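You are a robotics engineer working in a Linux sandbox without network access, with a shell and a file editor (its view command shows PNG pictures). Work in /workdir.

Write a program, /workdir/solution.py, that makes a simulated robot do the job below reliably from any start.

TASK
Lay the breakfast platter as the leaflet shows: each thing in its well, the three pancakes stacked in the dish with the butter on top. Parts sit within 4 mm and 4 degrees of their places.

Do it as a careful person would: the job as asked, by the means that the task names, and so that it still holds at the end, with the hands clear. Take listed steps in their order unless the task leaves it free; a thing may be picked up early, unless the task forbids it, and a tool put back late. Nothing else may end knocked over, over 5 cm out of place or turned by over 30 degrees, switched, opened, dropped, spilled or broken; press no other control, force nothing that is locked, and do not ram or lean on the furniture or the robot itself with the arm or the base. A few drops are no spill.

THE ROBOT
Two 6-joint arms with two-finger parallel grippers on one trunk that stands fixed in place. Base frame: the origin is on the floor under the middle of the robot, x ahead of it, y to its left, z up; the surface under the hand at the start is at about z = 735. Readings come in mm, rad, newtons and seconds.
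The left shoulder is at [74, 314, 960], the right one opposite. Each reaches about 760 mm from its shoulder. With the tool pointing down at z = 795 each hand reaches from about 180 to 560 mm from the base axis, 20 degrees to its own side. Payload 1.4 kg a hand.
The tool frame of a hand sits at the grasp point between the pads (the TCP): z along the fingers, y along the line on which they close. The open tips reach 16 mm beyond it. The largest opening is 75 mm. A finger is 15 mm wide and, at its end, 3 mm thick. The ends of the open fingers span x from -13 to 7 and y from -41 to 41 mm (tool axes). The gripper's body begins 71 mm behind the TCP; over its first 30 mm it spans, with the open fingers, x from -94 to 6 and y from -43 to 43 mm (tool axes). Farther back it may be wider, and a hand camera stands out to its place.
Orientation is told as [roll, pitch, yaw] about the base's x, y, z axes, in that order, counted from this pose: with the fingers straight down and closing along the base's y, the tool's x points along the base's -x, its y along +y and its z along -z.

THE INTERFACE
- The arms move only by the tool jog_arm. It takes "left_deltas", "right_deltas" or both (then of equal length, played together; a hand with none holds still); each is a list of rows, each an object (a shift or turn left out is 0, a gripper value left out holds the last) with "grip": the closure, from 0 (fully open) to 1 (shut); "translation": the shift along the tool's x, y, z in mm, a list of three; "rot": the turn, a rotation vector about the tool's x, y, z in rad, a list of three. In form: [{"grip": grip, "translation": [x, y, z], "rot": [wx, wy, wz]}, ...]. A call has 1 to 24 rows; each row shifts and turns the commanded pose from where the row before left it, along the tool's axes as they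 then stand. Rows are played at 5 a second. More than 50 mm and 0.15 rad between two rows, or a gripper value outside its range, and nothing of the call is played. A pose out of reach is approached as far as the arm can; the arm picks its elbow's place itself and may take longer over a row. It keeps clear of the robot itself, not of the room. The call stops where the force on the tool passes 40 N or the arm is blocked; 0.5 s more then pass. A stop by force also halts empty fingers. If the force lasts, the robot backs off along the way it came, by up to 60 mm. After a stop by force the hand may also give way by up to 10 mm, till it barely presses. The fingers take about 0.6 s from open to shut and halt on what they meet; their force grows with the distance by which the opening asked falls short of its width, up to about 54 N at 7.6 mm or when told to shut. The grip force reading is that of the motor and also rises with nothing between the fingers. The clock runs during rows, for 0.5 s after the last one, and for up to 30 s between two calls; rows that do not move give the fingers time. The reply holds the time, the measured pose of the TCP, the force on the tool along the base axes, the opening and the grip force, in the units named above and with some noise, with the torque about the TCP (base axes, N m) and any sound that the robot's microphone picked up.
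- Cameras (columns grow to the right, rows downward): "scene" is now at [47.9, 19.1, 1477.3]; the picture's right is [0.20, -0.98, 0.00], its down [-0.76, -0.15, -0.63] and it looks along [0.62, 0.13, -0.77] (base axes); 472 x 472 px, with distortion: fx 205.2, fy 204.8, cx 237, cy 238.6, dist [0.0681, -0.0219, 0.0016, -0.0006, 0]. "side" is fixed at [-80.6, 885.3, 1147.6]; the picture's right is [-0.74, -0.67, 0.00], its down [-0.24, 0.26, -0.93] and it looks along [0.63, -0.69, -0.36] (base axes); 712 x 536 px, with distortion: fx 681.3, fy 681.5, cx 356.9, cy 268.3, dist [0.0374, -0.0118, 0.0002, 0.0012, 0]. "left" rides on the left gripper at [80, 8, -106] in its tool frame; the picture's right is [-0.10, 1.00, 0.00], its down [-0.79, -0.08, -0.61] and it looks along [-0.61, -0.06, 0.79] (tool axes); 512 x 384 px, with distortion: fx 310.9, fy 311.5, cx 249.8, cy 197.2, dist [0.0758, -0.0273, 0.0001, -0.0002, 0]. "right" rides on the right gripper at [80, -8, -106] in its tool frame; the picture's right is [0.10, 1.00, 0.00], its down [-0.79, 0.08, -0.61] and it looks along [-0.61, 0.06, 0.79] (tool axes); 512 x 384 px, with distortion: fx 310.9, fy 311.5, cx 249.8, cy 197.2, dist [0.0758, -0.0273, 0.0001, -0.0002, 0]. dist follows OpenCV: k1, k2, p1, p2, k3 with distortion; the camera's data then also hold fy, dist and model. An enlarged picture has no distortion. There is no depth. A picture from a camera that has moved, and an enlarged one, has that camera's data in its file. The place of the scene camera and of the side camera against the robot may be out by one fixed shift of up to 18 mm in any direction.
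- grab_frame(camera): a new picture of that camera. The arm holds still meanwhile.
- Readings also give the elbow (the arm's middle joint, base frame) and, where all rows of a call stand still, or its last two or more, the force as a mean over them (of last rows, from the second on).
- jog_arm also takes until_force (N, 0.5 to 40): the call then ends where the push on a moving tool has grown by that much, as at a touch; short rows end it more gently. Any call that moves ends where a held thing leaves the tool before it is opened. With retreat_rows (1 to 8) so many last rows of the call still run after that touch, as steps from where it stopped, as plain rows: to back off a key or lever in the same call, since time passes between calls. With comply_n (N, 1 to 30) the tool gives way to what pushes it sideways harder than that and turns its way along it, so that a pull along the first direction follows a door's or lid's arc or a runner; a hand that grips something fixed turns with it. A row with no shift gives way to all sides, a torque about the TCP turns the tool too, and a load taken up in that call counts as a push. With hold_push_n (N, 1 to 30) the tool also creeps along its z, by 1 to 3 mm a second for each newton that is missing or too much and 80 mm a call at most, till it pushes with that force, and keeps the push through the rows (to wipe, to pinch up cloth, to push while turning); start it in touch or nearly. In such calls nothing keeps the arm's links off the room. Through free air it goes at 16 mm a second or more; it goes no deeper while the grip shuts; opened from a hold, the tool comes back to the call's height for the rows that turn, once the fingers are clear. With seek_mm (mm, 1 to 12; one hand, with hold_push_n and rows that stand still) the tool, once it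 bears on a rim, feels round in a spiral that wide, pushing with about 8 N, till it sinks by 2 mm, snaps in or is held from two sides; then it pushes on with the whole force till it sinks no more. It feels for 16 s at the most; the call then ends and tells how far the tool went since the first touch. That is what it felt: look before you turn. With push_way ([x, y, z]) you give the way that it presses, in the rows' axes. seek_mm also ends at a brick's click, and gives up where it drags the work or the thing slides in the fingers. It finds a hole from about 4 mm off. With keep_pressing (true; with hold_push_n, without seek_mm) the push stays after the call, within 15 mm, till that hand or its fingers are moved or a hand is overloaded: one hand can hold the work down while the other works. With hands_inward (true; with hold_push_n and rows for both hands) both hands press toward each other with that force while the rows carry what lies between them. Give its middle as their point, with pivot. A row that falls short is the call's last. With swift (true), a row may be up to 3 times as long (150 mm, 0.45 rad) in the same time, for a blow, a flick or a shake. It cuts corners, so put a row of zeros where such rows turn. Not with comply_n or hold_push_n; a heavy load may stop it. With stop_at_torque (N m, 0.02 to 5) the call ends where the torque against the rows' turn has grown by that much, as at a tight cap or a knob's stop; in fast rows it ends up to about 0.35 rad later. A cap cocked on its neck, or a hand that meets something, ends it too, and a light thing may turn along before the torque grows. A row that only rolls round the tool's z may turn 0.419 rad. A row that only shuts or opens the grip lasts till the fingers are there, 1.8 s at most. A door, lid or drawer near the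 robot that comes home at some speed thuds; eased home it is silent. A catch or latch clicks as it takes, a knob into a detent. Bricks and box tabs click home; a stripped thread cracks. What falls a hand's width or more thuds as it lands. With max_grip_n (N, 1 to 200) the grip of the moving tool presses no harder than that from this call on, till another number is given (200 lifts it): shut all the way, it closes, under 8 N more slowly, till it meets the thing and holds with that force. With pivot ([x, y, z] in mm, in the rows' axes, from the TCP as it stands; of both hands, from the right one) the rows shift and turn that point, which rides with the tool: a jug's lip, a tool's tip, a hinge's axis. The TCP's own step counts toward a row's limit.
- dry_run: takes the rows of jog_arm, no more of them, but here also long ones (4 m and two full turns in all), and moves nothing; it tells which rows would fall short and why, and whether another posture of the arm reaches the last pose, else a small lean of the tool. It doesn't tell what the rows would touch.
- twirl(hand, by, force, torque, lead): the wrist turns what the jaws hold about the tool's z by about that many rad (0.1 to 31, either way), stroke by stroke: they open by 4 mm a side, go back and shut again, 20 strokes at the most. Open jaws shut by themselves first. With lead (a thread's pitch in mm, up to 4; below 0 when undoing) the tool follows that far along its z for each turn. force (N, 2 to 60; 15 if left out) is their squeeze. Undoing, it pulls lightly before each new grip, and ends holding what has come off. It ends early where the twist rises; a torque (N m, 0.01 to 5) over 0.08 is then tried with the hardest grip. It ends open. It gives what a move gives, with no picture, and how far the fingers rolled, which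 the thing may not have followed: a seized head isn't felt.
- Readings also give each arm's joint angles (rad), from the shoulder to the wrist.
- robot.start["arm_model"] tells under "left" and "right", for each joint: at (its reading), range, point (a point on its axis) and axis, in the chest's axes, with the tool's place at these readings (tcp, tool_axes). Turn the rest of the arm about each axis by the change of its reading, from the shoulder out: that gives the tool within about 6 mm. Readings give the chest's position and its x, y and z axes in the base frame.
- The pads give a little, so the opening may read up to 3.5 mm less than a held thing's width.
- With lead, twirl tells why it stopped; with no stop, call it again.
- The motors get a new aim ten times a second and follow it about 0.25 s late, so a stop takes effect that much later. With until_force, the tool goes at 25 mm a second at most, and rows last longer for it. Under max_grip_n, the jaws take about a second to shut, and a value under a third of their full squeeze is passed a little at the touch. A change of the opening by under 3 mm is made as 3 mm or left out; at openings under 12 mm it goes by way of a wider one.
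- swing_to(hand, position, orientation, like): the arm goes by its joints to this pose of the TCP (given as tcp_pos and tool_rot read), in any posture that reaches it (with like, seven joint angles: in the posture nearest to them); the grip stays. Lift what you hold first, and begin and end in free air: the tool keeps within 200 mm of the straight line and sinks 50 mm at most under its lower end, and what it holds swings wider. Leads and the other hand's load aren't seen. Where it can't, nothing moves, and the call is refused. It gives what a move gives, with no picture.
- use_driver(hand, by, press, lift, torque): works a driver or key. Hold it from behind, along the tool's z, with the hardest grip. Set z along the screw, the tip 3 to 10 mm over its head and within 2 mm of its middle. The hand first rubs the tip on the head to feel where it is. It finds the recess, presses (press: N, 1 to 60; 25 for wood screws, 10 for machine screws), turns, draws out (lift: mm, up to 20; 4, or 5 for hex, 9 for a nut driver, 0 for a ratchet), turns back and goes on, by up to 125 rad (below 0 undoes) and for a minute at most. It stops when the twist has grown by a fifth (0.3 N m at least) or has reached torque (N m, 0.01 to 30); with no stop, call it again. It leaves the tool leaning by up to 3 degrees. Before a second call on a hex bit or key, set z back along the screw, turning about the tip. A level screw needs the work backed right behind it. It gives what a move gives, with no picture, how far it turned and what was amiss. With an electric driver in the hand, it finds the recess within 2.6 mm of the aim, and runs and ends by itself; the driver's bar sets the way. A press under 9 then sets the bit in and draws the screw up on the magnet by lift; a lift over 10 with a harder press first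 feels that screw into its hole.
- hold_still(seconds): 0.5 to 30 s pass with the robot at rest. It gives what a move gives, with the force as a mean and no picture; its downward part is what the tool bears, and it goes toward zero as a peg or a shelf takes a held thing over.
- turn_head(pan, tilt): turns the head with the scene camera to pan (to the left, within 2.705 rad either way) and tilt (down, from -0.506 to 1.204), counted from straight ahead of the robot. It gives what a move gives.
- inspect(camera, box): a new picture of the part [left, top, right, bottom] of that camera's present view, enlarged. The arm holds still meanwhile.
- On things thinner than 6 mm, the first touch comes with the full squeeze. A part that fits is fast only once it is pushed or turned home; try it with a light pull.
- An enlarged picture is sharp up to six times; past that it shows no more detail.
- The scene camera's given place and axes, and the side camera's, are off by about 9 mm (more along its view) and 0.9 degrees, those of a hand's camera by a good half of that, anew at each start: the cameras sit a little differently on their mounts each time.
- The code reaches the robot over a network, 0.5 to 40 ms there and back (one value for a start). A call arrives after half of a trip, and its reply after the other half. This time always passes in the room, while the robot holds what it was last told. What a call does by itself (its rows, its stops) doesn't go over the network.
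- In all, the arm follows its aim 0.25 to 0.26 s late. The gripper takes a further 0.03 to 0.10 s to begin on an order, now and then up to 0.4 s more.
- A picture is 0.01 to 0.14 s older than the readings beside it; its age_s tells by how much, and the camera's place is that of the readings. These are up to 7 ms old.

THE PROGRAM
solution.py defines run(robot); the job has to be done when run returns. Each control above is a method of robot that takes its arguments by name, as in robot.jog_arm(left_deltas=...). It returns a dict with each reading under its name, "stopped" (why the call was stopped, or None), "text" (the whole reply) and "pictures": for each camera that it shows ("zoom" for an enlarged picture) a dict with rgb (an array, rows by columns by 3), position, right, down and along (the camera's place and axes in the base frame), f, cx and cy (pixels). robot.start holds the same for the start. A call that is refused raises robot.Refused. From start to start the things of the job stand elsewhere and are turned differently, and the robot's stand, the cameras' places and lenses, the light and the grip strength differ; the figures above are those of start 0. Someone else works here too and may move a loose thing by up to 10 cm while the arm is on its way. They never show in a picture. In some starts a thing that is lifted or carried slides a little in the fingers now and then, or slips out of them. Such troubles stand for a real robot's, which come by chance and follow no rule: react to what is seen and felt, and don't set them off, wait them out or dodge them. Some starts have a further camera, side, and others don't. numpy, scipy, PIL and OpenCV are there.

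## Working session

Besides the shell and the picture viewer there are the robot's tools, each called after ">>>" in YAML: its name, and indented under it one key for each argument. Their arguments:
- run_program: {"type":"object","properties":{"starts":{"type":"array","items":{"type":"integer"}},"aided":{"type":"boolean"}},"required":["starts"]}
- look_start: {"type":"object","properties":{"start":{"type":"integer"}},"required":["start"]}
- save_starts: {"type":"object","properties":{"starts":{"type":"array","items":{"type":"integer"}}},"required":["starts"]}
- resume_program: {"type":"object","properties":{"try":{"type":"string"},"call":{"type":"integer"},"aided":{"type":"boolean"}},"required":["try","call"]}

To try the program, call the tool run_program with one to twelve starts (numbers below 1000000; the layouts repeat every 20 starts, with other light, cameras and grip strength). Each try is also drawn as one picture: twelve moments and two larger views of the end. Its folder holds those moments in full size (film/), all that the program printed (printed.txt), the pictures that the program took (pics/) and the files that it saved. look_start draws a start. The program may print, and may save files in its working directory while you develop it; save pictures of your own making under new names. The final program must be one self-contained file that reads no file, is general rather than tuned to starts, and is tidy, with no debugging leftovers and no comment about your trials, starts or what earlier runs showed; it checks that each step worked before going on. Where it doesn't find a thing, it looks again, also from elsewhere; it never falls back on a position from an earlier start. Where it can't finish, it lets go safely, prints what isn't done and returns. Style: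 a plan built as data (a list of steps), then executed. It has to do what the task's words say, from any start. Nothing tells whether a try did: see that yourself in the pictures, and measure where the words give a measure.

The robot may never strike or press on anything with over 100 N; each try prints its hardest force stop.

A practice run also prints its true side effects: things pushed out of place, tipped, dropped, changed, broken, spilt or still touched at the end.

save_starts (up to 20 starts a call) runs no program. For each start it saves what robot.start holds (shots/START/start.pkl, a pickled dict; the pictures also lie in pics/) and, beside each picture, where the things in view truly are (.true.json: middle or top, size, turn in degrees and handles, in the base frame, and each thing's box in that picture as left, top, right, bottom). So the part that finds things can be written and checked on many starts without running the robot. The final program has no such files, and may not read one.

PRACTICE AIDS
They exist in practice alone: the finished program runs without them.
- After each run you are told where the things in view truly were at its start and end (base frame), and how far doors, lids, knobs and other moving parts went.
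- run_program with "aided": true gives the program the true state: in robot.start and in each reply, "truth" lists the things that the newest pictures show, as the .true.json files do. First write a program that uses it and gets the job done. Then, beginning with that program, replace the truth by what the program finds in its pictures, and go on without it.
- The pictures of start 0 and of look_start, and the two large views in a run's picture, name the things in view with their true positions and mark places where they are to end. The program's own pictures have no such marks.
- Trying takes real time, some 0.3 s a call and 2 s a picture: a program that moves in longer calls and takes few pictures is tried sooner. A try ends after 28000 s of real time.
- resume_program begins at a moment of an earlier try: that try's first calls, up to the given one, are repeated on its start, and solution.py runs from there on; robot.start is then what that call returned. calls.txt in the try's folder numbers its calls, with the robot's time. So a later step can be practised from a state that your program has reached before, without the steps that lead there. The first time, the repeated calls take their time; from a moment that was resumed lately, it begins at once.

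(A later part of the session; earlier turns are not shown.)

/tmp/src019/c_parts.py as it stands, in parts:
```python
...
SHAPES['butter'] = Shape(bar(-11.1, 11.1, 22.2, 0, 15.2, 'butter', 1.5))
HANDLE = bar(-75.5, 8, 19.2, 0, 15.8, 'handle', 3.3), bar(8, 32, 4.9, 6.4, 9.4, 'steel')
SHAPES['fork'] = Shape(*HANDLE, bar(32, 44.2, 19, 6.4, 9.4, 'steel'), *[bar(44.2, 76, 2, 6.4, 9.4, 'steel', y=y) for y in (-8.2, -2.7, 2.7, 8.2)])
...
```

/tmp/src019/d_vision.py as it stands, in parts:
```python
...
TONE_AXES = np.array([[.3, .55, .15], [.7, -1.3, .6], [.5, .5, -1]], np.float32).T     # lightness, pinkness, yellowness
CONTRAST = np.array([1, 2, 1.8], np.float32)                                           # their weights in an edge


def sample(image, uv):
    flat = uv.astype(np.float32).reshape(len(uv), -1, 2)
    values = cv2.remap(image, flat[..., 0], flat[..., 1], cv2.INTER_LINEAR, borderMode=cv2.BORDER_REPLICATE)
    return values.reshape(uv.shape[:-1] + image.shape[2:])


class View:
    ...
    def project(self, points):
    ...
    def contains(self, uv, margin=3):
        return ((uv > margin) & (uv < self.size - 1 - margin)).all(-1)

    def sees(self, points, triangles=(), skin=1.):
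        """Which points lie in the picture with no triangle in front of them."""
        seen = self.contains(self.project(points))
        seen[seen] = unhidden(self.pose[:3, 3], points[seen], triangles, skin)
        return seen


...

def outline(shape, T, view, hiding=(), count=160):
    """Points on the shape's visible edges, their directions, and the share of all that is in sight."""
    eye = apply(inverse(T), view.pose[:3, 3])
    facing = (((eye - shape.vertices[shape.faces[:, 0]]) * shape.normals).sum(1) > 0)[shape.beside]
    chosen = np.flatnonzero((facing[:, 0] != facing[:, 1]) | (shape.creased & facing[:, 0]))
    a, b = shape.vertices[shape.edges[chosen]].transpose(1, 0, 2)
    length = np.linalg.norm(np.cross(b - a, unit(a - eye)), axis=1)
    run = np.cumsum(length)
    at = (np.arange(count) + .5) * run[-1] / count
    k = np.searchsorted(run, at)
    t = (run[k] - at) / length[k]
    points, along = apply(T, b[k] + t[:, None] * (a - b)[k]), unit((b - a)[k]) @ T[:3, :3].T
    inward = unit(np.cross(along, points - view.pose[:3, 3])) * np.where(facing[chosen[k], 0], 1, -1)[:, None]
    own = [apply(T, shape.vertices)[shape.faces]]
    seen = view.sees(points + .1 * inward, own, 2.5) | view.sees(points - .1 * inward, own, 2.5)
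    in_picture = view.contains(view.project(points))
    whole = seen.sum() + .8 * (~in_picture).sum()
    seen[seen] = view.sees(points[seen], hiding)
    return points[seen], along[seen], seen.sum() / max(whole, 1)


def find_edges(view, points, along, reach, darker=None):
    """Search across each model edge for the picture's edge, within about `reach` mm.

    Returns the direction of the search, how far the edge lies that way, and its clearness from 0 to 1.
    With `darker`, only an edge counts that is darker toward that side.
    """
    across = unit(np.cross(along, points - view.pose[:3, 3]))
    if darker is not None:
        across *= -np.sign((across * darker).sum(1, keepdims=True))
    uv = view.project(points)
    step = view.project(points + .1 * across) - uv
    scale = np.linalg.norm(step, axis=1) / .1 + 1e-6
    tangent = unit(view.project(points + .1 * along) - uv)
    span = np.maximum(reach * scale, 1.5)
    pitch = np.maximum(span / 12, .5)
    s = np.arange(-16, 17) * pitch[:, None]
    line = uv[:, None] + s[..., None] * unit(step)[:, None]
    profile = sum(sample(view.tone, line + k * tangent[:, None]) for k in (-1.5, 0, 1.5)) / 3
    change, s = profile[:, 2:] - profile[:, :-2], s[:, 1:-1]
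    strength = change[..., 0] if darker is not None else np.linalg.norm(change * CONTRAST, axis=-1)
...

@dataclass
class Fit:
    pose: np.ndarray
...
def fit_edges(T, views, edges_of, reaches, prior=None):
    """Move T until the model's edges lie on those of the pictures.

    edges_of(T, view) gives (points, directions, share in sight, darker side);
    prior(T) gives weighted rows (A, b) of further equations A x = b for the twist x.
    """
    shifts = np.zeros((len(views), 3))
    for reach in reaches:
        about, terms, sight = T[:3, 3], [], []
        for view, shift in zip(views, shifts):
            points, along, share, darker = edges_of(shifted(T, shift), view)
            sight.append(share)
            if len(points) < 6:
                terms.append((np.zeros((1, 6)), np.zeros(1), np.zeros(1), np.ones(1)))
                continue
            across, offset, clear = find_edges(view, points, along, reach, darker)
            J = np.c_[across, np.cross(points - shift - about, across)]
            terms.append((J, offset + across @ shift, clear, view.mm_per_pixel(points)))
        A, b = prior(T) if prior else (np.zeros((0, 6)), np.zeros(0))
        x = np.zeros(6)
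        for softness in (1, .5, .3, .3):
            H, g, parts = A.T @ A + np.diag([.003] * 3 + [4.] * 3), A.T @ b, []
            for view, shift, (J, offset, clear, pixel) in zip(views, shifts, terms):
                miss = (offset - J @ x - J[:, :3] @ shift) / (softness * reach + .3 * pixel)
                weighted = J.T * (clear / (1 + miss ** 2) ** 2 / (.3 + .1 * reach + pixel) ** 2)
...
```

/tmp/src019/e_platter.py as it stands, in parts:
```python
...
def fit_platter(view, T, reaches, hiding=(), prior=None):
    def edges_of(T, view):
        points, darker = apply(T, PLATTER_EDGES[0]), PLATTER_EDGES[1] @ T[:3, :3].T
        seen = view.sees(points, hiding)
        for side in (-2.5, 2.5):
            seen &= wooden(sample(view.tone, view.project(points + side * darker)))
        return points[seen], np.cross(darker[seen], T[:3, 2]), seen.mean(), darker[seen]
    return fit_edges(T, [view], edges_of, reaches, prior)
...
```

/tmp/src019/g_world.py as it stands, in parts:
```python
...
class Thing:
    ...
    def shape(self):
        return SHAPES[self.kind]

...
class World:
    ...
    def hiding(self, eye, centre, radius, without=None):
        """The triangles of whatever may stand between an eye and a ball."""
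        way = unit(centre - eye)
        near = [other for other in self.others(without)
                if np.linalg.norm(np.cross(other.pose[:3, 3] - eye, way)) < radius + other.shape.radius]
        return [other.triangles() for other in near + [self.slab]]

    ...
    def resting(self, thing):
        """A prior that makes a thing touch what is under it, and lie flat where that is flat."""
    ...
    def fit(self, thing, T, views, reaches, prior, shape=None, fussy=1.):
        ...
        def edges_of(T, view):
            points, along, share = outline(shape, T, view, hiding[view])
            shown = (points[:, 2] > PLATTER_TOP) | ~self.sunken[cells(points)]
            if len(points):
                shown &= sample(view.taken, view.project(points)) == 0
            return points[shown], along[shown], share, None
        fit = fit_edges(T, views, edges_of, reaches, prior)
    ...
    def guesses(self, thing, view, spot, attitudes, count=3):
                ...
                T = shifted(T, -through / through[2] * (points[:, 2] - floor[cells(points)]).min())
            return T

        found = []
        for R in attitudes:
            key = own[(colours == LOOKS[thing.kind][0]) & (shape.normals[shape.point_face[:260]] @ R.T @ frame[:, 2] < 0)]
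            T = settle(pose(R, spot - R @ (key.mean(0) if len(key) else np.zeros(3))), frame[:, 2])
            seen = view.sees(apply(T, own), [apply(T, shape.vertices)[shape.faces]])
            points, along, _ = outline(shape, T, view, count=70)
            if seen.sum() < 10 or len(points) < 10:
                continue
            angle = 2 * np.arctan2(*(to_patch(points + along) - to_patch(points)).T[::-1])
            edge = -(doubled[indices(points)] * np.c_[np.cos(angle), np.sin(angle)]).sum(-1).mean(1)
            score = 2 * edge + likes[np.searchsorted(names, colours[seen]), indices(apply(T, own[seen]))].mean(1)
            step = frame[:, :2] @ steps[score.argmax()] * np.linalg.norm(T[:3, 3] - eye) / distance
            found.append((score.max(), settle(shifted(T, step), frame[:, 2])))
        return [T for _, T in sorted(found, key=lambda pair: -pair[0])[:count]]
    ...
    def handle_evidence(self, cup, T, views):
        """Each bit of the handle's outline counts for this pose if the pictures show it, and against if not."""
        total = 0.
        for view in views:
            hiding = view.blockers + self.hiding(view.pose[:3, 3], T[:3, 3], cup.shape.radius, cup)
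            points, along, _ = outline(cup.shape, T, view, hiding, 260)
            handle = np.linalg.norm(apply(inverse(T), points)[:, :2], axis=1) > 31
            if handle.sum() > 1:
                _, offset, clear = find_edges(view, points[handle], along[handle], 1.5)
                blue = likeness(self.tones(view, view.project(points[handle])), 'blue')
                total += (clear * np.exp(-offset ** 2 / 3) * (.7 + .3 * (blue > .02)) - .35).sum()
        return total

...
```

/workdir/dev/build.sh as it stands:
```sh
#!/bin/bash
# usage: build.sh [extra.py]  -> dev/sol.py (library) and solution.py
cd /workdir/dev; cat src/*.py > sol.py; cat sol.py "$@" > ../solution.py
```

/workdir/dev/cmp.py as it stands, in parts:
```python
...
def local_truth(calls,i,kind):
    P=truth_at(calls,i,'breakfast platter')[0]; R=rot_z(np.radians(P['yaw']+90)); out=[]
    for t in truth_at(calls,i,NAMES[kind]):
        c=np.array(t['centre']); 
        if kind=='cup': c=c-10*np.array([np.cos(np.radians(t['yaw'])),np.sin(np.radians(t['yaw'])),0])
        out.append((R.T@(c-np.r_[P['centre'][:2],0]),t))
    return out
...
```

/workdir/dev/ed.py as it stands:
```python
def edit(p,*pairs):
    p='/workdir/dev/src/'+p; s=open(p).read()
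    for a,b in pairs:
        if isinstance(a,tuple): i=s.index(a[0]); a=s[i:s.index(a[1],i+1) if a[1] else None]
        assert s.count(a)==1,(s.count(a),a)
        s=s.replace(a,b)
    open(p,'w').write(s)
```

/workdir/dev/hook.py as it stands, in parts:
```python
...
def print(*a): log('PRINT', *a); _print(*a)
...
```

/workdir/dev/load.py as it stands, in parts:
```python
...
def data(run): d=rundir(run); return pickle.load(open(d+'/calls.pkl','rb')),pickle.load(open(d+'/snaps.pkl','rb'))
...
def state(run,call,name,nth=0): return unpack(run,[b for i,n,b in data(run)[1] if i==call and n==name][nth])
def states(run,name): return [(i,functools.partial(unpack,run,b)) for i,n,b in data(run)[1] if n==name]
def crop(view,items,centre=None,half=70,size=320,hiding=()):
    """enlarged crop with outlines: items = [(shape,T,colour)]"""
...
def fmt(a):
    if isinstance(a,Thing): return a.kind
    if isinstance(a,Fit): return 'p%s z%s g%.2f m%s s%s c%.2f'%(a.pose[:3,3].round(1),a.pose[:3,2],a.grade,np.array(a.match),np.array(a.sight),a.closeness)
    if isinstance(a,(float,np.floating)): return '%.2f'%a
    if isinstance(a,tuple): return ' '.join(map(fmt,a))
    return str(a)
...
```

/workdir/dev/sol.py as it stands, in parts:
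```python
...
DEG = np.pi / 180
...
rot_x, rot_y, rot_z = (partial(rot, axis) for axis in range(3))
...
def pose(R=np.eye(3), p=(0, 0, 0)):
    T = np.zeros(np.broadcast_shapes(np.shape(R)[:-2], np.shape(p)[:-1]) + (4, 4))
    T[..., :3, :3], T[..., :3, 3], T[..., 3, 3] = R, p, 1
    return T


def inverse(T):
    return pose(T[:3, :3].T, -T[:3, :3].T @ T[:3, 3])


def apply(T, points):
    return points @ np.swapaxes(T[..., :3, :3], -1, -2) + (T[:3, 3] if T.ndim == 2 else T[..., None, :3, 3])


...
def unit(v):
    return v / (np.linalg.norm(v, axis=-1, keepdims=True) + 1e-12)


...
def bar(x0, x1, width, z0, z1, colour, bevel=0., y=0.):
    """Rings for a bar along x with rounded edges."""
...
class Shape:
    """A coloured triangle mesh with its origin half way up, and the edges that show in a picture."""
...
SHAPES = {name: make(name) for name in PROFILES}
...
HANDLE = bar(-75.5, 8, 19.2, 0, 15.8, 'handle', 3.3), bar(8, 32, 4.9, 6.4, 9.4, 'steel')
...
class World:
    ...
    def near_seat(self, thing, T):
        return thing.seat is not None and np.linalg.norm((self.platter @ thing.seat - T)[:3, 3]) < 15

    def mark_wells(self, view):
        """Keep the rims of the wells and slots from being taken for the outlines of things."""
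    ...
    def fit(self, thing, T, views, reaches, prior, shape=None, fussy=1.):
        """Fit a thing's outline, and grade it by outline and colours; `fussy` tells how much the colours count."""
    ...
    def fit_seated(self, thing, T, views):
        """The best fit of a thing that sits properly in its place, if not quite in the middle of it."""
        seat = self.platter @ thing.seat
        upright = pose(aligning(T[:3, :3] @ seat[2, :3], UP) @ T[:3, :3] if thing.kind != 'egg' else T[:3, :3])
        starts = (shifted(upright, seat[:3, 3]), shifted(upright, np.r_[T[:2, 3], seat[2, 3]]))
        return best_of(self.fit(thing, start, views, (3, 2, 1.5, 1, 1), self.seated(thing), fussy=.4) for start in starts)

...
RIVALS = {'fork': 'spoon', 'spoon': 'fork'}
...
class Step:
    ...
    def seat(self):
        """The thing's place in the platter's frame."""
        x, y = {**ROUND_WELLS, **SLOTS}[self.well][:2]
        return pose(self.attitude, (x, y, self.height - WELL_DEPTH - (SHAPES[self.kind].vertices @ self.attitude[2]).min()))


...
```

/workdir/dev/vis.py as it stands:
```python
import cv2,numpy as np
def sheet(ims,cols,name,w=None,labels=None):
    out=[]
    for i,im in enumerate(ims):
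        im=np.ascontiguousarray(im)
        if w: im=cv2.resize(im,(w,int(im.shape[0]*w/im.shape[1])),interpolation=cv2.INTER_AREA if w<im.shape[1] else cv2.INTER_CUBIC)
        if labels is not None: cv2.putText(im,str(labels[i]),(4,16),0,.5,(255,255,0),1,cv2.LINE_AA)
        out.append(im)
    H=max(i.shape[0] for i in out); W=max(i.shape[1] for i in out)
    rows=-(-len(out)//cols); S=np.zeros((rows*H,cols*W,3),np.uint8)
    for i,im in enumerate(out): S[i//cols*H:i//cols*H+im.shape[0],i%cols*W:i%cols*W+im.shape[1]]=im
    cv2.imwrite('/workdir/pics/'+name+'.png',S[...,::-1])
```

```bash
cd /workdir/dev; cat > ro2.py <<'EOF'
from load import *
from cmp import local_truth
ims=[];labels=[]
for run,i in (('019_1',581),('019_18',549),('019_18',575),('019_2',841),('019_2',913),('019_3',840)):
    calls=data(run)[0][1]
    job,a=state(run,i,'measure'); thing,view=a; w=job.world
    w.mark_wells(view); seat=w.platter@thing.seat
    c,t=local_truth(calls,i,thing.kind)[0]
    fs=w.fit_seated(thing,thing.pose,[view])
    ims.append(crop(view,[(thing.shape,fs.pose,(0,255,0))],half=85,size=520)); labels.append(f'{run} {i} tilt {t["tilt"]} g{fs.grade:.2f}')
vis.sheet(ims,3,'ro1',labels=labels)
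EOF
python ro2.py
```

```text
(no output)
```

View /workdir/pics/ro1.png

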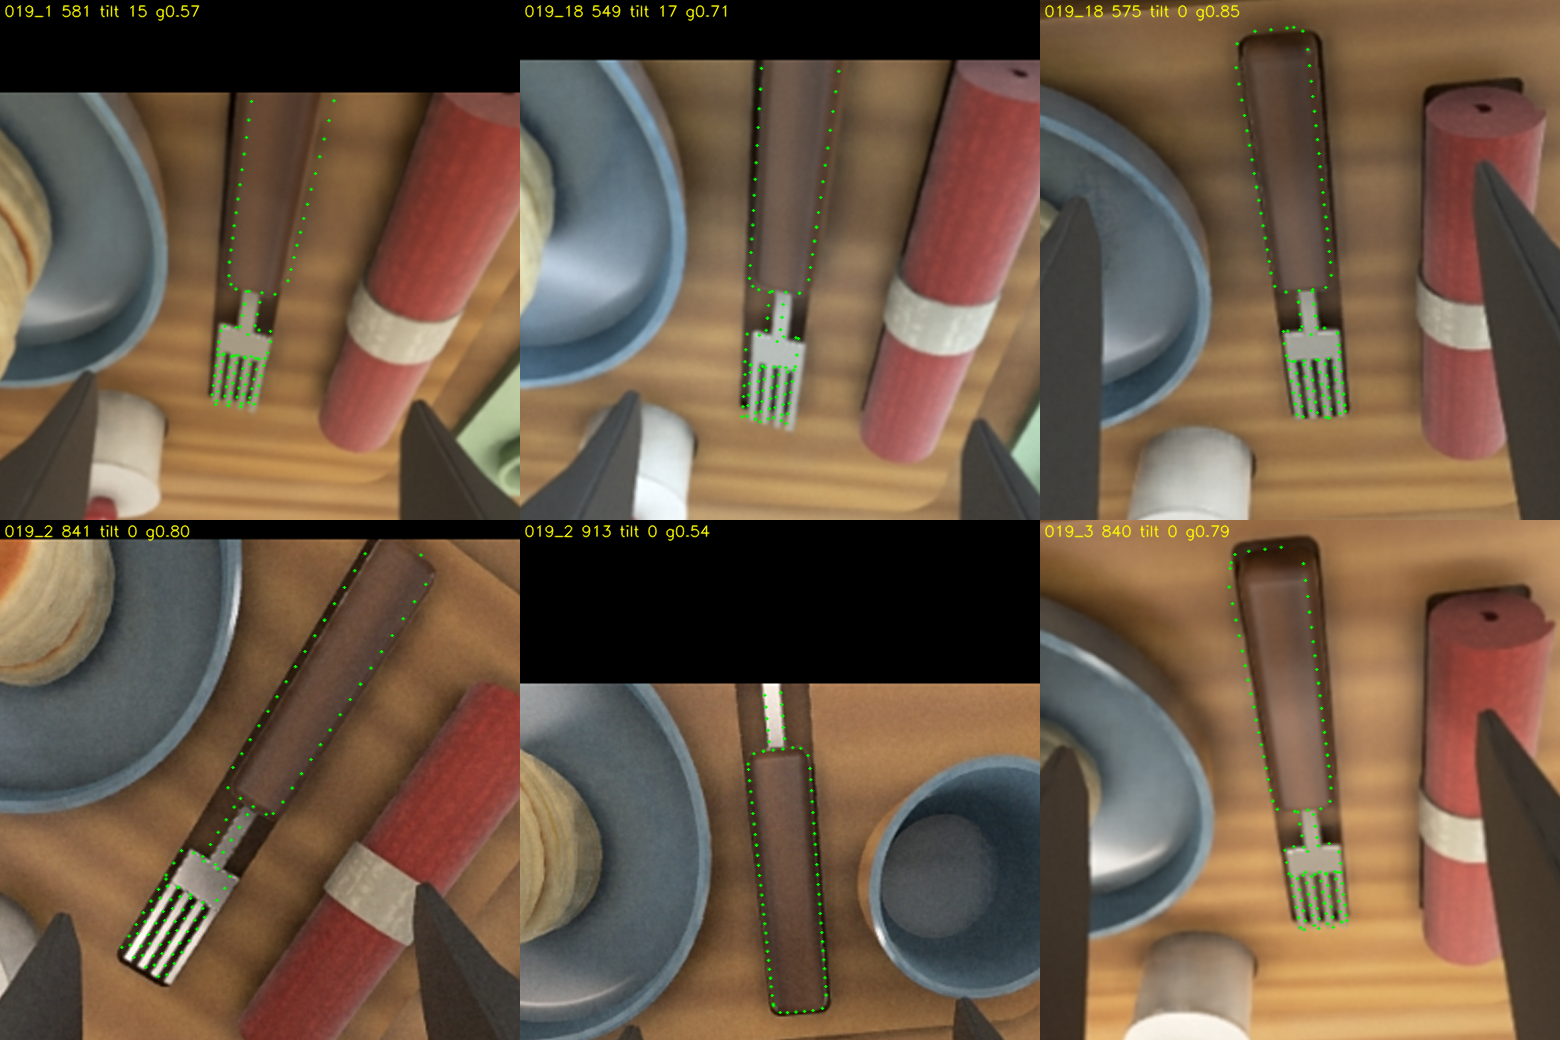

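```bash
cd /workdir/dev; cat > ro3.py <<'EOF'
from load import *
from cmp import local_truth
import time
ims=[];labels=[]
mode=sys.argv[1]
STEEL={'fork':Shape(HANDLE[1], bar(32, 44.2, 19, 6.4, 9.4, 'steel'), *[bar(44.2, 76, 2, 6.4, 9.4, 'steel', y=y) for y in (-8.2, -2.7, 2.7, 8.2)]),'spoon':SHAPES['spoon']}
for run in ('019_1','019_18','019_2','019_3'):
    calls=data(run)[0][1]
    for i,f in states(run,'measure'):
        if i<480: continue
        job,a=f(); thing,view=a; w=job.world
        if thing.kind not in RIVALS or not w.near_seat(thing,thing.pose): continue
        w.mark_wells(view); seat=w.platter@thing.seat; view.taken[:]=0; view.slack=.3
        c,t=local_truth(calls,i,thing.kind)[0]
        out=[]
        for roll in (-15,0,15):
            R=rot_x(roll*DEG); z=2.2*abs(roll)/15; best=None
            for dx in (-1.5,1.5):
              for dy in ((-1.3,0,1.3) if not roll else np.sign(roll)*np.array([.8,2.2,3.6])):
                G=seat@pose(R,(dx,dy,z))
                def prior(T):
                    lean=np.cross(T[:3,2],G[:3,2]); return np.diag([0,0,4,5/DEG,5/DEG,0]),np.r_[0,0,4*(G-T)[2,3],5/DEG*lean]
                ft=w.fit(thing,G,[view],(2,1.5,1,1),prior,STEEL[thing.kind] if mode=='steel' else None,fussy=.4)
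                if best is None or ft.merit>best.merit: best=ft
            out.append((roll,best))
        print(run,i,thing.kind,'truth',(c-thing.seat[:3,3]*(1,1,0)).round(1),'tilt',t['tilt'],' | '.join('%d: g%.2f c%.2f %s'%(r,b.grade,b.closeness,apply(inverse(seat),b.pose[:3,3])[:2].round(1)) for r,b in out))
        b=max(out,key=lambda x:x[1].merit)[1]
        if thing.kind=='fork': ims.append(crop(view,[(thing.shape,out[1][1].pose,(0,255,0)),(thing.shape,b.pose,(255,0,0))],centre=apply(seat,np.array([45.,0,0])),half=42,size=400)); labels.append(f'{run} {i} t{t["tilt"]}')
vis.sheet(ims,4,'ro1',labels=labels)
EOF
python ro3.py all; python ro3.py steel | grep fork
```

```text
019_1 551 spoon truth [  0.   1. 753.] tilt 0 -15: g0.96 c0.47 [-0.1 -0.3] | 0: g0.84 c0.46 [0.6 0.3] | 15: g0.87 c0.47 [-0.5  0.3]
019_1 581 fork truth [ -1.   1. 755.] tilt 15 -15: g0.73 c0.34 [ 2.9 -0.5] | 0: g0.78 c0.52 [-0.1 -1.9] | 15: g0.80 c0.48 [-0.9  0.1]
019_18 521 spoon truth [  0.4  -1.5 753. ] tilt 0 -15: g0.93 c0.45 [-0.4 -1.7] | 0: g0.93 c0.35 [ 0.9 -1.1] | 15: g0.79 c0.47 [-0.8 -1. ]
019_18 549 fork truth [  3.7   2.4 756. ] tilt 17 -15: g0.70 c0.28 [ 1.7 -0.8] | 0: g0.82 c0.53 [ 5.3 -1.3] | 15: g0.91 c0.42 [3.8 1. ]
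019_18 553 fork truth [  3.7   2.4 756. ] tilt 17 -15: g0.78 c0.42 [ 1.1 -0.7] | 0: g0.84 c0.49 [ 4.7 -1.2] | 15: g0.84 c0.48 [3.7 1.4]
019_18 575 fork truth [ -2.4  -0.5 753. ] tilt 0 -15: g0.88 c0.37 [-3.  -0.2] | 0: g0.94 c0.38 [-2.9 -0.6] | 15: g0.85 c0.38 [-3.2  0.6]
019_2 832 fork truth [ -2.   1. 753.] tilt 0 -15: g0.70 c0.39 [-3.6 -0.9] | 0: g0.89 c0.62 [-2.  -1.2] | 15: g0.92 c0.40 [-2.5  1.1]
019_2 841 fork truth [ -2.   1. 753.] tilt 0 -15: g0.83 c0.39 [-1.6 -1.4] | 0: g0.85 c0.48 [-1.7 -0.9] | 15: g0.95 c0.44 [-1.9  1. ]
019_2 913 spoon truth [  1.   0. 753.] tilt 0 -15: g0.90 c0.45 [ 0.2 -0.1] | 0: g0.79 c0.50 [-0.9 -1.6] | 15: g0.97 c0.57 [0.3 0.4]
019_3 742 spoon truth [  3.  -1. 753.] tilt 0 -15: g0.80 c0.41 [ 2.5 -1.1] | 0: g0.91 c0.51 [ 5.5 -0.3] | 15: g0.75 c0.30 [3.2 0.6]
019_3 746 spoon truth [  3.  -1. 753.] tilt 0 -15: g0.74 c0.30 [-2.7 -1.5] | 0: g0.97 c0.63 [ 5.3 -1.6] | 15: g0.73 c0.28 [-3.1 -0.1]
019_3 777 spoon truth [ -2.   0. 753.] tilt 0 -15: g0.79 c0.53 [-2.3 -0. ] | 0: g0.94 c0.66 [-0.5 -0. ] | 15: g0.77 c0.48 [-2.4  1. ]
019_3 810 fork truth [ -2.   0. 753.] tilt 3 -15: g0.68 c0.33 [-1.  -0.6] | 0: g0.81 c0.46 [ 0.2 -1.8] | 15: g0.78 c0.39 [-4.   0.5]
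019_3 814 fork truth [ -2.   0. 753.] tilt 3 -15: g0.80 c0.45 [-3.2 -0.7] | 0: g0.90 c0.33 [-3.9  0.1] | 15: g0.91 c0.42 [-4.   0.9]
019_3 840 fork truth [  1.   1. 753.] tilt 0 -15: g0.74 c0.42 [-2.4 -0.9] | 0: g0.96 c0.38 [0.9 1.6] | 15: g0.93 c0.39 [-2.5  0.8]
019_1 581 fork truth [ -1.   1. 755.] tilt 15 -15: g0.75 c0.33 [2.1 0.4] | 0: g0.75 c0.34 [-0.3  0.5] | 15: g0.87 c0.31 [-1.1 -0.1]
019_18 549 fork truth [  3.7   2.4 756. ] tilt 17 -15: g0.70 c0.32 [ 1.5 -2.7] | 0: g0.74 c0.48 [ 4.4 -1.9] | 15: g0.91 c0.37 [3.8 1.2]
019_18 553 fork truth [  3.7   2.4 756. ] tilt 17 -15: g0.74 c0.39 [ 0.5 -1.9] | 0: g0.73 c0.49 [ 4.3 -1.7] | 15: g0.95 c0.50 [3.8 1.4]
019_18 575 fork truth [ -2.4  -0.5 753. ] tilt 0 -15: g0.87 c0.36 [-3.6  0.5] | 0: g0.85 c0.39 [-2.9 -0.5] | 15: g0.88 c0.46 [-3.4  0.2]
019_2 832 fork truth [ -2.   1. 753.] tilt 0 -15: g0.78 c0.41 [-4.8 -2.3] | 0: g0.82 c0.57 [-2.  -1.5] | 15: g0.89 c0.43 [-2.2  1.3]
019_2 841 fork truth [ -2.   1. 753.] tilt 0 -15: g0.80 c0.35 [-2.4 -4.7] | 0: g0.86 c0.58 [-2.4 -1.8] | 15: g0.98 c0.34 [-2.7  1.2]
019_3 810 fork truth [ -2.   0. 753.] tilt 3 -15: g0.71 c0.33 [-5.6 -2. ] | 0: g0.79 c0.55 [-5.6 -2.4] | 15: g0.77 c0.41 [-4.8 -0.4]
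019_3 814 fork truth [ -2.   0. 753.] tilt 3 -15: g0.74 c0.47 [-3.8 -2.6] | 0: g0.82 c0.57 [-4.1 -2.4] | 15: g0.86 c0.48 [-4.7  0.7]
019_3 840 fork truth [  1.   1. 753.] tilt 0 -15: g0.74 c0.46 [-2.4 -1.2] | 0: g0.94 c0.34 [0.8 0.5] | 15: g0.87 c0.48 [-3.1  0.9]
```

View /workdir/pics/ro1.png

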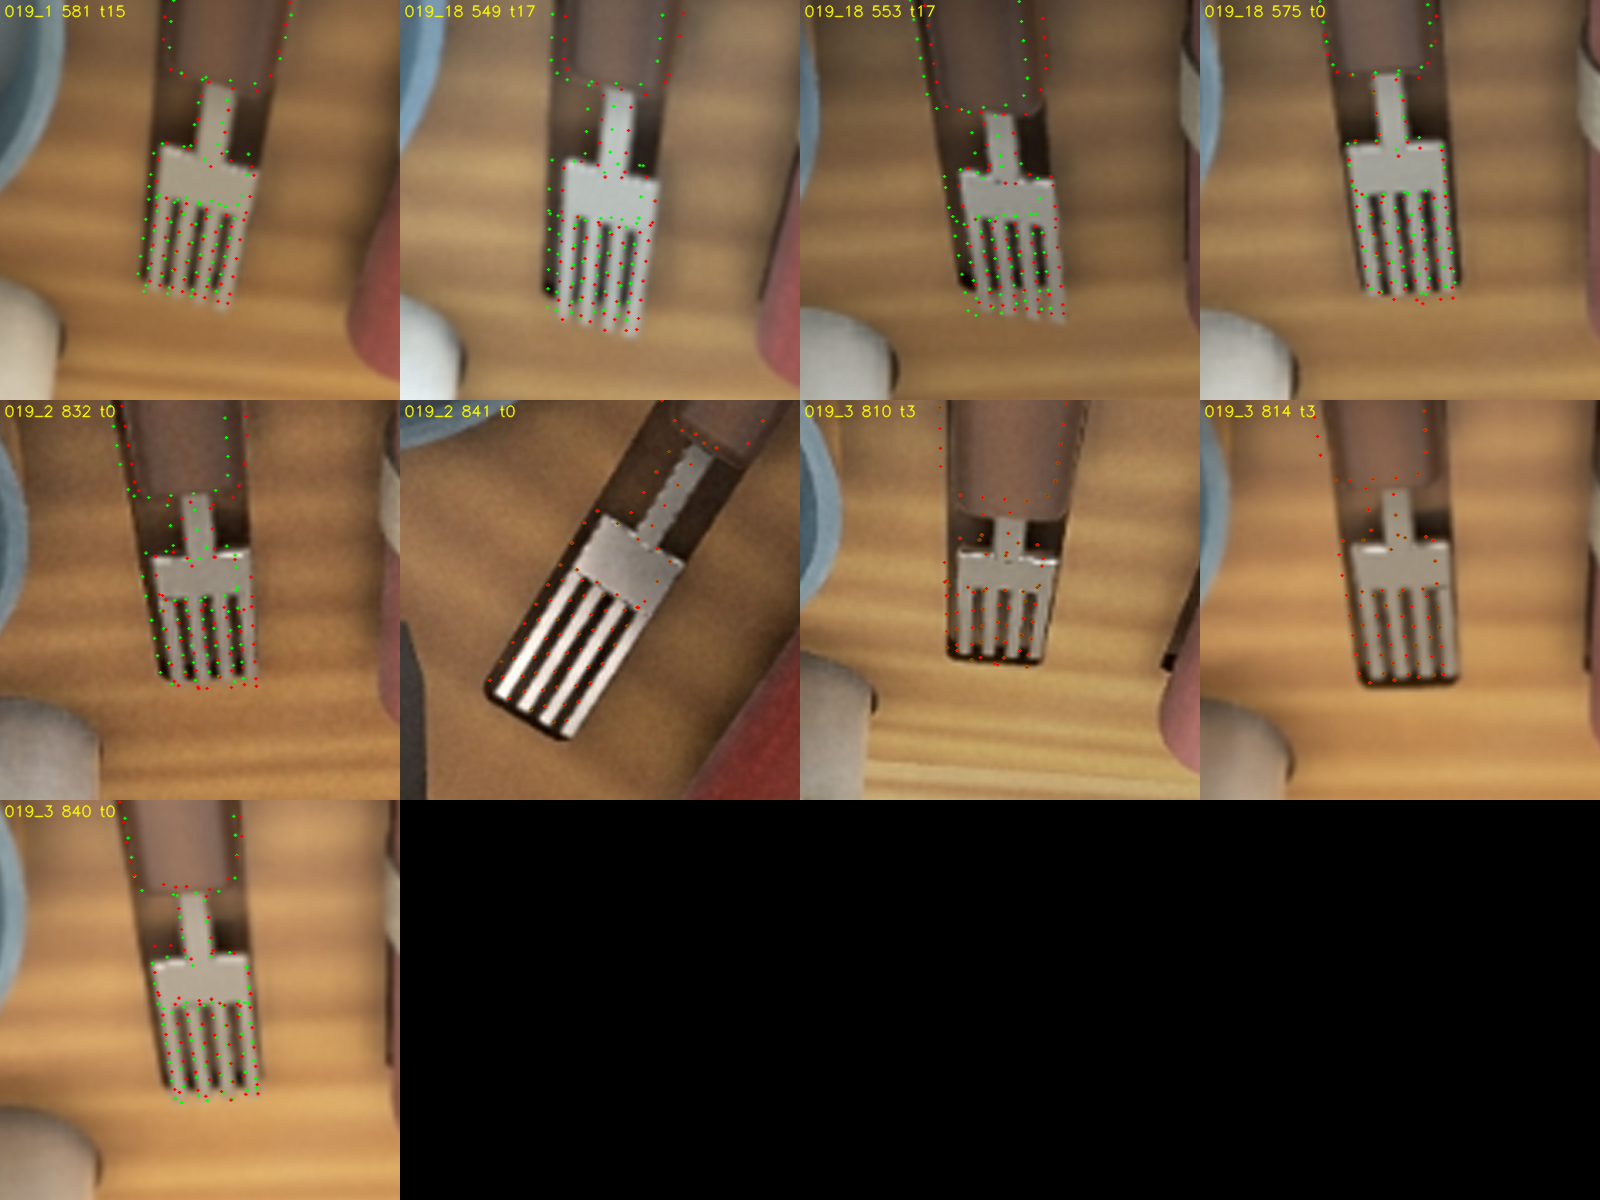

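```bash
cd /workdir/dev; grep -n "outline(\|find_edges(\|darker" src/*.py load.py | cut -c1-150; cat > /tmp/e3.py <<'EOF'
from ed import edit
edit('d_vision.py',
("""CONTRAST = np.array([1, 2, 1.8], np.float32)                                           # their weights in an edge
""","""CONTRAST = np.array([1, 2, 1.8], np.float32)                                           # their weights in an edge
LIGHTER, STEELIER = np.array([(1, 0, 0), (.6, 1.4, -1.4)], np.float32)                 # two ways in which a tone can change
"""),
(('def outline(','@dataclass\nclass Fit'),
'''def outline(shape, T, view, hiding=(), count=160):
    """Points on the shape's visible edges, their directions, their keys (see find_edges), and the share of all that is in sight."""
    eye = apply(inverse(T), view.pose[:3, 3])
    facing = (((eye - shape.vertices[shape.faces[:, 0]]) * shape.normals).sum(1) > 0)[shape.beside]
    chosen = np.flatnonzero((facing[:, 0] != facing[:, 1]) | (shape.creased & facing[:, 0]))
    a, b = shape.vertices[shape.edges[chosen]].transpose(1, 0, 2)
    length = np.linalg.norm(np.cross(b - a, unit(a - eye)), axis=1)
    run = np.cumsum(length)
    at = (np.arange(count) + .5) * run[-1] / count
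    k = np.searchsorted(run, at)
    t, face = (run[k] - at) / length[k], shape.beside[chosen[k], 0]
    points, along = apply(T, b[k] + t[:, None] * (a - b)[k]), unit((b - a)[k]) @ T[:3, :3].T
    across = unit(np.cross(along, points - view.pose[:3, 3]))
    inward = np.sign(((apply(T, shape.vertices[shape.faces[face]].mean(1)) - points) * across).sum(1))
    keys = np.outer(inward * (shape.colours[face] == 'steel'), STEELIER)
    own = [apply(T, shape.vertices)[shape.faces]]
    seen = view.sees(points + .1 * across, own, 2.5) | view.sees(points - .1 * across, own, 2.5)
    in_picture = view.contains(view.project(points))
    whole = seen.sum() + .8 * (~in_picture).sum()
    seen[seen] = view.sees(points[seen], hiding)
    return points[seen], along[seen], keys[seen], seen.sum() / max(whole, 1)


def find_edges(view, points, along, keys, reach):
    """Search across each model edge for the picture's edge, within about `reach` mm.

    Returns the direction of the search, how far the edge lies that way, and its clearness from 0 to 1.
    A key tells how the tone has to change in that direction; where it is zero, any change will do.
    """
    across = unit(np.cross(along, points - view.pose[:3, 3]))
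    uv = view.project(points)
    step = view.project(points + .1 * across) - uv
    scale = np.linalg.norm(step, axis=1) / .1 + 1e-6
    tangent = unit(view.project(points + .1 * along) - uv)
    span = np.maximum(reach * scale, 1.5)
    pitch = np.maximum(span / 12, .5)
    s = np.arange(-16, 17) * pitch[:, None]
    line = uv[:, None] + s[..., None] * unit(step)[:, None]
    profile = sum(sample(view.tone, line + k * tangent[:, None]) for k in (-1.5, 0, 1.5)) / 3
    change, s, keyed = profile[:, 2:] - profile[:, :-2], s[:, 1:-1], keys.any(1)
    strength = np.where(keyed[:, None], (change * keys[:, None]).sum(-1), np.linalg.norm(change * CONTRAST, axis=-1))
    peak = np.pad((strength[:, 1:-1] >= strength[:, :-2]) & (strength[:, 1:-1] > strength[:, 2:]), ((0, 0), (1, 1)))
    merit = peak * np.sqrt(np.maximum(strength, 0)) * np.exp(-.5 * (s / span[:, None]) ** 2)
    i, k = np.arange(len(uv)), np.clip(merit.argmax(1), 1, s.shape[1] - 2)
    a, b, c = strength[i, k - 1], strength[i, k], strength[i, k + 1]
    offset = s[i, k] + pitch * np.clip(.5 * (a - c) / np.minimum(a - 2 * b + c, -1e-6), -1, 1)
    uv = uv + offset[:, None] * unit(step)
    clear = np.clip((b - .012) / .04, 0, 1) * (merit.max(1) > 0) * view.contains(uv)
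    if view.taken is not None:
        clear *= keyed | (sample(view.taken, uv) == 0)
    return across, offset / scale, clear


'''),
("edges_of(T, view) gives (points, directions, share in sight, darker side);","edges_of(T, view) gives (points, directions, keys, share in sight);"),
("points, along, share, darker = edges_of","points, along, keys, share = edges_of"),
("find_edges(view, points, along, reach, darker)\n            J","find_edges(view, points, along, keys, reach)\n            J"))
edit('e_platter.py',
("return points[seen], np.cross(darker[seen], T[:3, 2]), seen.mean(), darker[seen]","return points[seen], np.cross(T[:3, 2], darker[seen]), np.tile(LIGHTER, (seen.sum(), 1)), seen.mean()"))
edit('g_world.py',
("points, along, share = outline(shape, T, view, hiding[view])","points, along, keys, share = outline(shape, T, view, hiding[view])"),
("shown &= sample(view.taken, view.project(points)) == 0\n            return points[shown], along[shown], share, None","shown &= keys.any(1) | (sample(view.taken, view.project(points)) == 0)\n            return points[shown], along[shown], keys[shown], share"),
("points, along, _ = outline(shape, T, view, count=70)","points, along = outline(shape, T, view, count=70)[:2]"),
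("points, along, _ = outline(cup.shape, T, view, hiding, 260)","points, along, keys, _ = outline(cup.shape, T, view, hiding, 260)"),
("find_edges(view, points[handle], along[handle], 1.5)","find_edges(view, points[handle], along[handle], keys[handle], 1.5)"))
EOF
PYTHONPATH=. python /tmp/e3.py; bash build.sh; cat > ro4.py <<'EOF'
from load import *
# refit of the fork head on hand pictures of the fork lying on the board
S=[]
for run in ('019_1','019_18','019_2','019_3'):
    for i,f in states(run,'measure'):
        if i<480: continue
        job,a=f(); thing,view=a; w=job.world
        if thing.kind not in RIVALS: continue
        w.mark_wells(view); view.slack=.3
        if w.near_seat(thing,thing.pose): continue
        S.append((run,i,w,thing,view))
import collections
for run,i,w,thing,view in S:
    ft=w.fit(thing,thing.pose,[view],(4,3,2,1.5,1,1),w.resting(thing),fussy=.4); T=ft.pose
    pts,al,keys,_=outline(thing.shape,T,view,view.blockers,600); ac,off,cl=find_edges(view,pts,al,keys,1.2)
    loc=apply(inverse(T),pts); st=keys.any(1); sg=np.sign(keys[:,0]); a=(ac*sg[:,None])@T[:3,:3]; side=np.abs(a[:,1])>.7
    out=-off*sg  # outward
    def m(sel): sel=sel&st&(cl>.5); return '%.2f'%np.median(out[sel]) if sel.sum()>2 else ' - '
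    if thing.kind=='fork':
        print(run,i,fmt(ft),'neck',m(side&(loc[:,0]<30)),'shoulder',m(side&(loc[:,0]>33)&(loc[:,0]<43)),'outer',m(side&(loc[:,0]>46)&(np.abs(loc[:,1])>8.5)),'o-in',m(side&(loc[:,0]>46)&(np.abs(np.abs(loc[:,1])-7.2)<.3)),'i-out',m(side&(loc[:,0]>46)&(np.abs(np.abs(loc[:,1])-3.7)<.3)),'i-in',m(side&(loc[:,0]>46)&(np.abs(np.abs(loc[:,1])-1.7)<.3)),'tips',m(~side&(loc[:,0]>75)),'back',m(~side&(np.abs(loc[:,0]-32)<.5)))
    else: print(run,i,fmt(ft),'spoon neck',m(side&(loc[:,0]<30)),'bowl side',m(side&(loc[:,0]>35)),'tip',m(~side&(loc[:,0]>65)))
EOF
python ro4.py
```

```text
src/d_vision.py:79:def outline(shape, T, view, hiding=(), count=160):
src/d_vision.py:100:def find_edges(view, points, along, reach, darker=None):
src/d_vision.py:104:    With `darker`, only an edge counts that is darker toward that side.
src/d_vision.py:107:    if darker is not None:
src/d_vision.py:108:        across *= -np.sign((across * darker).sum(1, keepdims=True))
src/d_vision.py:119:    strength = change[..., 0] if darker is not None else np.linalg.norm(change * CONTRAST, axis=-1)
src/d_vision.py:127:    if view.taken is not None and darker is None:
src/d_vision.py:149:    edges_of(T, view) gives (points, directions, share in sight, darker side);
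src/d_vision.py:156:            points, along, share, darker = edges_of(shifted(T, shift), view)
src/d_vision.py:161:            across, offset, clear = find_edges(view, points, along, reach, darker)
src/e_platter.py:19:    """The edges of the platter's top, and the direction of the darker side of each."""
src/e_platter.py:62:        points, darker = (p @ rot_z(yaw).T for p in PLATTER_EDGES)
src/e_platter.py:65:        template[cells[:, 0], cells[:, 1]] = -darker[:, :2]
src/e_platter.py:74:        points, darker = apply(T, PLATTER_EDGES[0]), PLATTER_EDGES[1] @ T[:3, :3].T
src/e_platter.py:77:            seen &= wooden(sample(view.tone, view.project(points + side * darker)))
src/e_platter.py:78:        return points[seen], np.cross(darker[seen], T[:3, 2]), seen.mean(), darker[seen]
src/g_world.py:220:            points, along, share = outline(shape, T, view, hiding[view])
src/g_world.py:309:            points, along, _ = outline(shape, T, view, count=70)
src/g_world.py:395:            points, along, _ = outline(cup.shape, T, view, hiding, 260)
src/g_world.py:398:                _, offset, clear = find_edges(view, points[handle], along[handle], 1.5)
load.py:35:        pts=outline(shape,T,view,hiding or view.blockers,120)[0]
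019_1 500 p[ 317.4 -307.8  750.4] z[0. 0. 1.] g0.95 m[0.95] s[0.84] c0.65 spoon neck 0.49 bowl side 0.01 tip 0.06
019_1 527 p[ 318.6 -306.6  750.4] z[ 0. -0.  1.] g0.94 m[0.94] s[0.8] c0.59 spoon neck 0.31 bowl side -0.01 tip -0.21
019_1 529 p[ 318.6 -307.   750.5] z[0. 0. 1.] g0.95 m[0.95] s[0.81] c0.62 spoon neck 0.36 bowl side 0.06 tip -0.00
019_1 553 p[ 319.7 -253.4  750.8] z[-0. -0.  1.] g0.94 m[0.94] s[0.85] c0.48 neck 0.42 shoulder 0.17 outer 0.41 o-in 0.16 i-out 0.42 i-in 0.42 tips  -  back -0.61
019_18 501 p[ 333.8 -372.2  750.7] z[-0.  0.  1.] g0.96 m[0.96] s[0.84] c0.62 spoon neck 0.43 bowl side 0.01 tip -0.04
019_18 523 p[ 331.5 -317.2  750.6] z[-0. -0.  1.] g0.94 m[0.94] s[0.91] c0.46 neck 0.28 shoulder 0.18 outer 0.41 o-in 0.32 i-out 0.38 i-in 0.29 tips  -  back -0.25
019_2 579 p[ 352.2 -296.2  750. ] z[0. 0. 1.] g0.98 m[0.98] s[1.] c0.64 spoon neck 0.37 bowl side 0.13 tip 0.02
019_2 598 p[270.8 117.5 743.3] z[ 0. -0.  1.] g0.93 m[0.93] s[1.] c0.48 spoon neck 0.54 bowl side 0.19 tip 0.03
019_2 603 p[270.2 117.2 743.1] z[0. 0. 1.] g1.00 m[1.] s[0.63] c0.79 spoon neck 0.16 bowl side  -  tip  - 
019_2 634 p[270.  118.6 743. ] z[-0. -0.  1.] g0.99 m[0.99] s[0.66] c0.77 spoon neck 0.18 bowl side  -  tip  - 
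019_2 636 p[270.  117.6 743.4] z[-0.  0.  1.] g1.00 m[1.] s[0.67] c0.76 spoon neck 0.22 bowl side  -  tip  - 
019_2 665 p[269.2 118.2 743. ] z[0. 0. 1.] g1.00 m[1.] s[0.53] c0.79 spoon neck  -  bowl side  -  tip  - 
019_2 667 p[269.9 118.4 743. ] z[-0.   -0.01  1.  ] g0.94 m[0.94] s[0.76] c0.53 spoon neck 0.54 bowl side -0.06 tip  - 
019_2 686 p[551.5 420.  751.3] z[-0.   -0.02  1.  ] g0.97 m[0.97] s[0.76] c0.64 spoon neck 0.44 bowl side 0.29 tip  - 
019_2 688 p[553.1 420.  750.8] z[ 0. -0.  1.] g1.00 m[1.] s[0.63] c0.87 spoon neck 0.08 bowl side  -  tip  - 
019_2 708 p[558.4 396.3 752. ] z[-0. -0.  1.] g0.57 m[0.57] s[0.8] c0.42 spoon neck 0.18 bowl side  -  tip  - 
019_2 711 p[558.7 416.6 750.5] z[ 0. -0.  1.] g0.92 m[0.92] s[1.] c0.62 spoon neck 0.76 bowl side 0.12 tip 0.12
019_2 739 p[371.7 373.  751.1] z[ 0. -0.  1.] g0.97 m[0.97] s[1.] c0.62 spoon neck 0.30 bowl side -0.22 tip 0.31
019_2 742 p[371.1 373.  750.9] z[-0. -0.  1.] g1.00 m[1.] s[0.67] c0.83 spoon neck 0.41 bowl side  -  tip  - 
019_2 771 p[371.6 369.1 750.7] z[-0.  0.  1.] g0.95 m[0.95] s[0.76] c0.72 spoon neck 0.60 bowl side  -  tip  - 
019_2 775 p[ 351.1 -239.5  750.8] z[-0.  0.  1.] g0.96 m[0.96] s[1.] c0.60 neck 0.30 shoulder 0.13 outer 0.28 o-in 0.20 i-out 0.43 i-in 0.34 tips  -  back -0.19
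019_2 799 p[ 278.6 -237.1  750.6] z[-0. -0.  1.] g0.95 m[0.95] s[1.] c0.50 neck 0.60 shoulder 0.29 outer 0.59 o-in 0.44 i-out 0.58 i-in 0.40 tips 0.10 back 0.23
019_2 803 p[ 277.4 -236.5  750.3] z[ 0. -0.  1.] g0.97 m[0.97] s[1.] c0.43 neck 0.81 shoulder 0.72 outer 0.87 o-in 0.61 i-out 0.67 i-in 0.37 tips -0.21 back -0.06
019_2 844 p[370.4 370.3 750.9] z[-0. -0.  1.] g0.99 m[0.99] s[0.66] c0.80 spoon neck 0.53 bowl side  -  tip  - 
019_2 871 p[370.7 370.5 750.9] z[-0. -0.  1.] g1.00 m[1.] s[0.65] c0.84 spoon neck 0.45 bowl side  -  tip  - 
019_2 874 p[371.4 372.6 750.4] z[0.   0.01 1.  ] g0.96 m[0.96] s[1.] c0.53 spoon neck 0.28 bowl side -0.10 tip 0.26
019_2 894 p[281.  363.  750.5] z[0. 0. 1.] g0.97 m[0.97] s[1.] c0.61 spoon neck 0.50 bowl side 0.06 tip 0.07
019_2 897 p[280.8 361.2 751. ] z[-0.  0.  1.] g1.00 m[1.] s[0.66] c0.84 spoon neck 0.02 bowl side  -  tip  - 
019_3 648 p[ 423.7 -275.4  751.3] z[-0. -0.  1.] g0.91 m[0.91] s[1.] c0.72 spoon neck -0.00 bowl side -0.31 tip -0.03
019_3 661 p[ 421.5 -275.   751.1] z[0. 0. 1.] g0.86 m[0.86] s[0.95] c0.67 spoon neck 0.20 bowl side 0.01 tip -1.61
019_3 663 p[ 422.5 -275.3  750.8] z[ 0. -0.  1.] g0.83 m[0.83] s[1.] c0.62 spoon neck 0.22 bowl side -0.39 tip -1.43
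019_3 686 p[ 498.6 -275.7  751. ] z[-0.  0.  1.] g0.88 m[0.88] s[0.95] c0.61 spoon neck 0.76 bowl side -0.10 tip  - 
019_3 688 p[ 500.1 -274.6  752.2] z[-0.   -0.01  1.  ] g0.84 m[0.84] s[1.] c0.59 spoon neck 0.55 bowl side -0.48 tip -0.52
019_3 718 p[ 416.2 -217.8  751.3] z[ 0.01 -0.    1.  ] g0.71 m[0.71] s[0.75] c0.44 neck -0.36 shoulder -0.44 outer -0.06 o-in 0.03 i-out 0.01 i-in -1.26 tips  -  back -0.07
019_3 723 p[ 496.1 -179.9  755.3] z[0.08 0.04 1.  ] g0.90 m[0.9] s[1.] c0.47 spoon neck 0.66 bowl side -0.67 tip -0.26
019_3 781 p[ 419.8 -216.2  750.9] z[-0. -0.  1.] g0.67 m[0.67] s[0.94] c0.45 neck 0.33 shoulder -0.68 outer -2.31 o-in -0.17 i-out 0.53 i-in -0.07 tips  -  back -1.27
```

```bash
cd /workdir/dev; python - <<'EOF'
from ed import edit
edit('c_parts.py',("bar(8, 32, 4.9, 6.4, 9.4, 'steel')","bar(8, 32, 5.6, 6.4, 9.4, 'steel')"),("bar(32, 44.2, 19, 6.4, 9.4, 'steel'), *[bar(44.2, 76, 2, 6.4","bar(32.2, 44.2, 19.4, 6.4, 9.4, 'steel'), *[bar(44.2, 76, 2.8, 6.4"),("(-8.2, -2.7, 2.7, 8.2)","(-8.3, -2.75, 2.75, 8.3)"))
EOF
bash build.sh; sed -i 's/ view.taken\[:\]=0;//' ro3.py; python ro3.py all
```

```text
019_1 551 spoon truth [  0.   1. 753.] tilt 0 -15: g0.78 c0.49 [-0.4  0.5] | 0: g0.77 c0.35 [0.8 0.6] | 15: g0.74 c0.43 [-0.6  0.4]
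019_1 581 fork truth [ -1.   1. 755.] tilt 15 -15: g0.82 c0.41 [2.7 0.3] | 0: g0.75 c0.32 [ 1.2 -0.6] | 15: g0.94 c0.57 [-1.1  0.3]
019_18 521 spoon truth [  0.4  -1.5 753. ] tilt 0 -15: g0.66 c0.44 [-0.6 -1.6] | 0: g0.82 c0.37 [ 0.7 -0.8] | 15: g0.64 c0.29 [-0.8 -1.4]
019_18 549 fork truth [  3.7   2.4 756. ] tilt 17 -15: g0.80 c0.46 [1.  1.2] | 0: g0.82 c0.40 [5.9 2.4] | 15: g0.92 c0.59 [3.8 1.2]
019_18 553 fork truth [  3.7   2.4 756. ] tilt 17 -15: g0.73 c0.49 [1.4 1.2] | 0: g0.76 c0.40 [4.8 0.9] | 15: g0.96 c0.67 [3.6 1.4]
019_18 575 fork truth [ -2.4  -0.5 753. ] tilt 0 -15: g0.89 c0.66 [-4.8  0.3] | 0: g0.95 c0.52 [-3.   0.2] | 15: g0.86 c0.55 [-4.9  0.4]
019_2 832 fork truth [ -2.   1. 753.] tilt 0 -15: g0.80 c0.41 [-2.1 -0.3] | 0: g0.91 c0.50 [-1.9  0.8] | 15: g0.88 c0.55 [-3.5  1.3]
019_2 841 fork truth [ -2.   1. 753.] tilt 0 -15: g0.93 c0.66 [-1.7  1.1] | 0: g0.95 c0.47 [-1.4  1.3] | 15: g0.92 c0.66 [-1.7  1. ]
019_2 913 spoon truth [  1.   0. 753.] tilt 0 -15: g1.00 c0.60 [0.3 0.1] | 0: g0.80 c0.39 [0.7 0.8] | 15: g0.92 c0.59 [0.3 0.1]
019_3 742 spoon truth [  3.  -1. 753.] tilt 0 -15: g0.67 c0.39 [ 2.6 -1.6] | 0: g0.92 c0.51 [ 5.3 -0.6] | 15: g0.68 c0.30 [3.2 0.6]
019_3 746 spoon truth [  3.  -1. 753.] tilt 0 -15: g0.65 c0.30 [ 2.9 -1.8] | 0: g0.96 c0.63 [ 5.4 -1.6] | 15: g0.66 c0.28 [ 4.5 -1.2]
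019_3 777 spoon truth [ -2.   0. 753.] tilt 0 -15: g0.62 c0.36 [-2.4 -0.2] | 0: g0.90 c0.52 [-0.6  0.7] | 15: g0.67 c0.28 [-2.2  1.1]
019_3 810 fork truth [ -2.   0. 753.] tilt 3 -15: g0.77 c0.47 [-4.4  0.1] | 0: g0.78 c0.37 [-2.2  1.3] | 15: g0.67 c0.41 [-4.1  0.1]
019_3 814 fork truth [ -2.   0. 753.] tilt 3 -15: g0.81 c0.52 [-4.1  0.5] | 0: g0.86 c0.53 [-4.2  0.2] | 15: g0.78 c0.38 [-4.   0.7]
019_3 840 fork truth [  1.   1. 753.] tilt 0 -15: g0.84 c0.56 [-1.4  0.7] | 0: g0.97 c0.63 [0.9 0.5] | 15: g0.86 c0.47 [-3.4  0.7]
```

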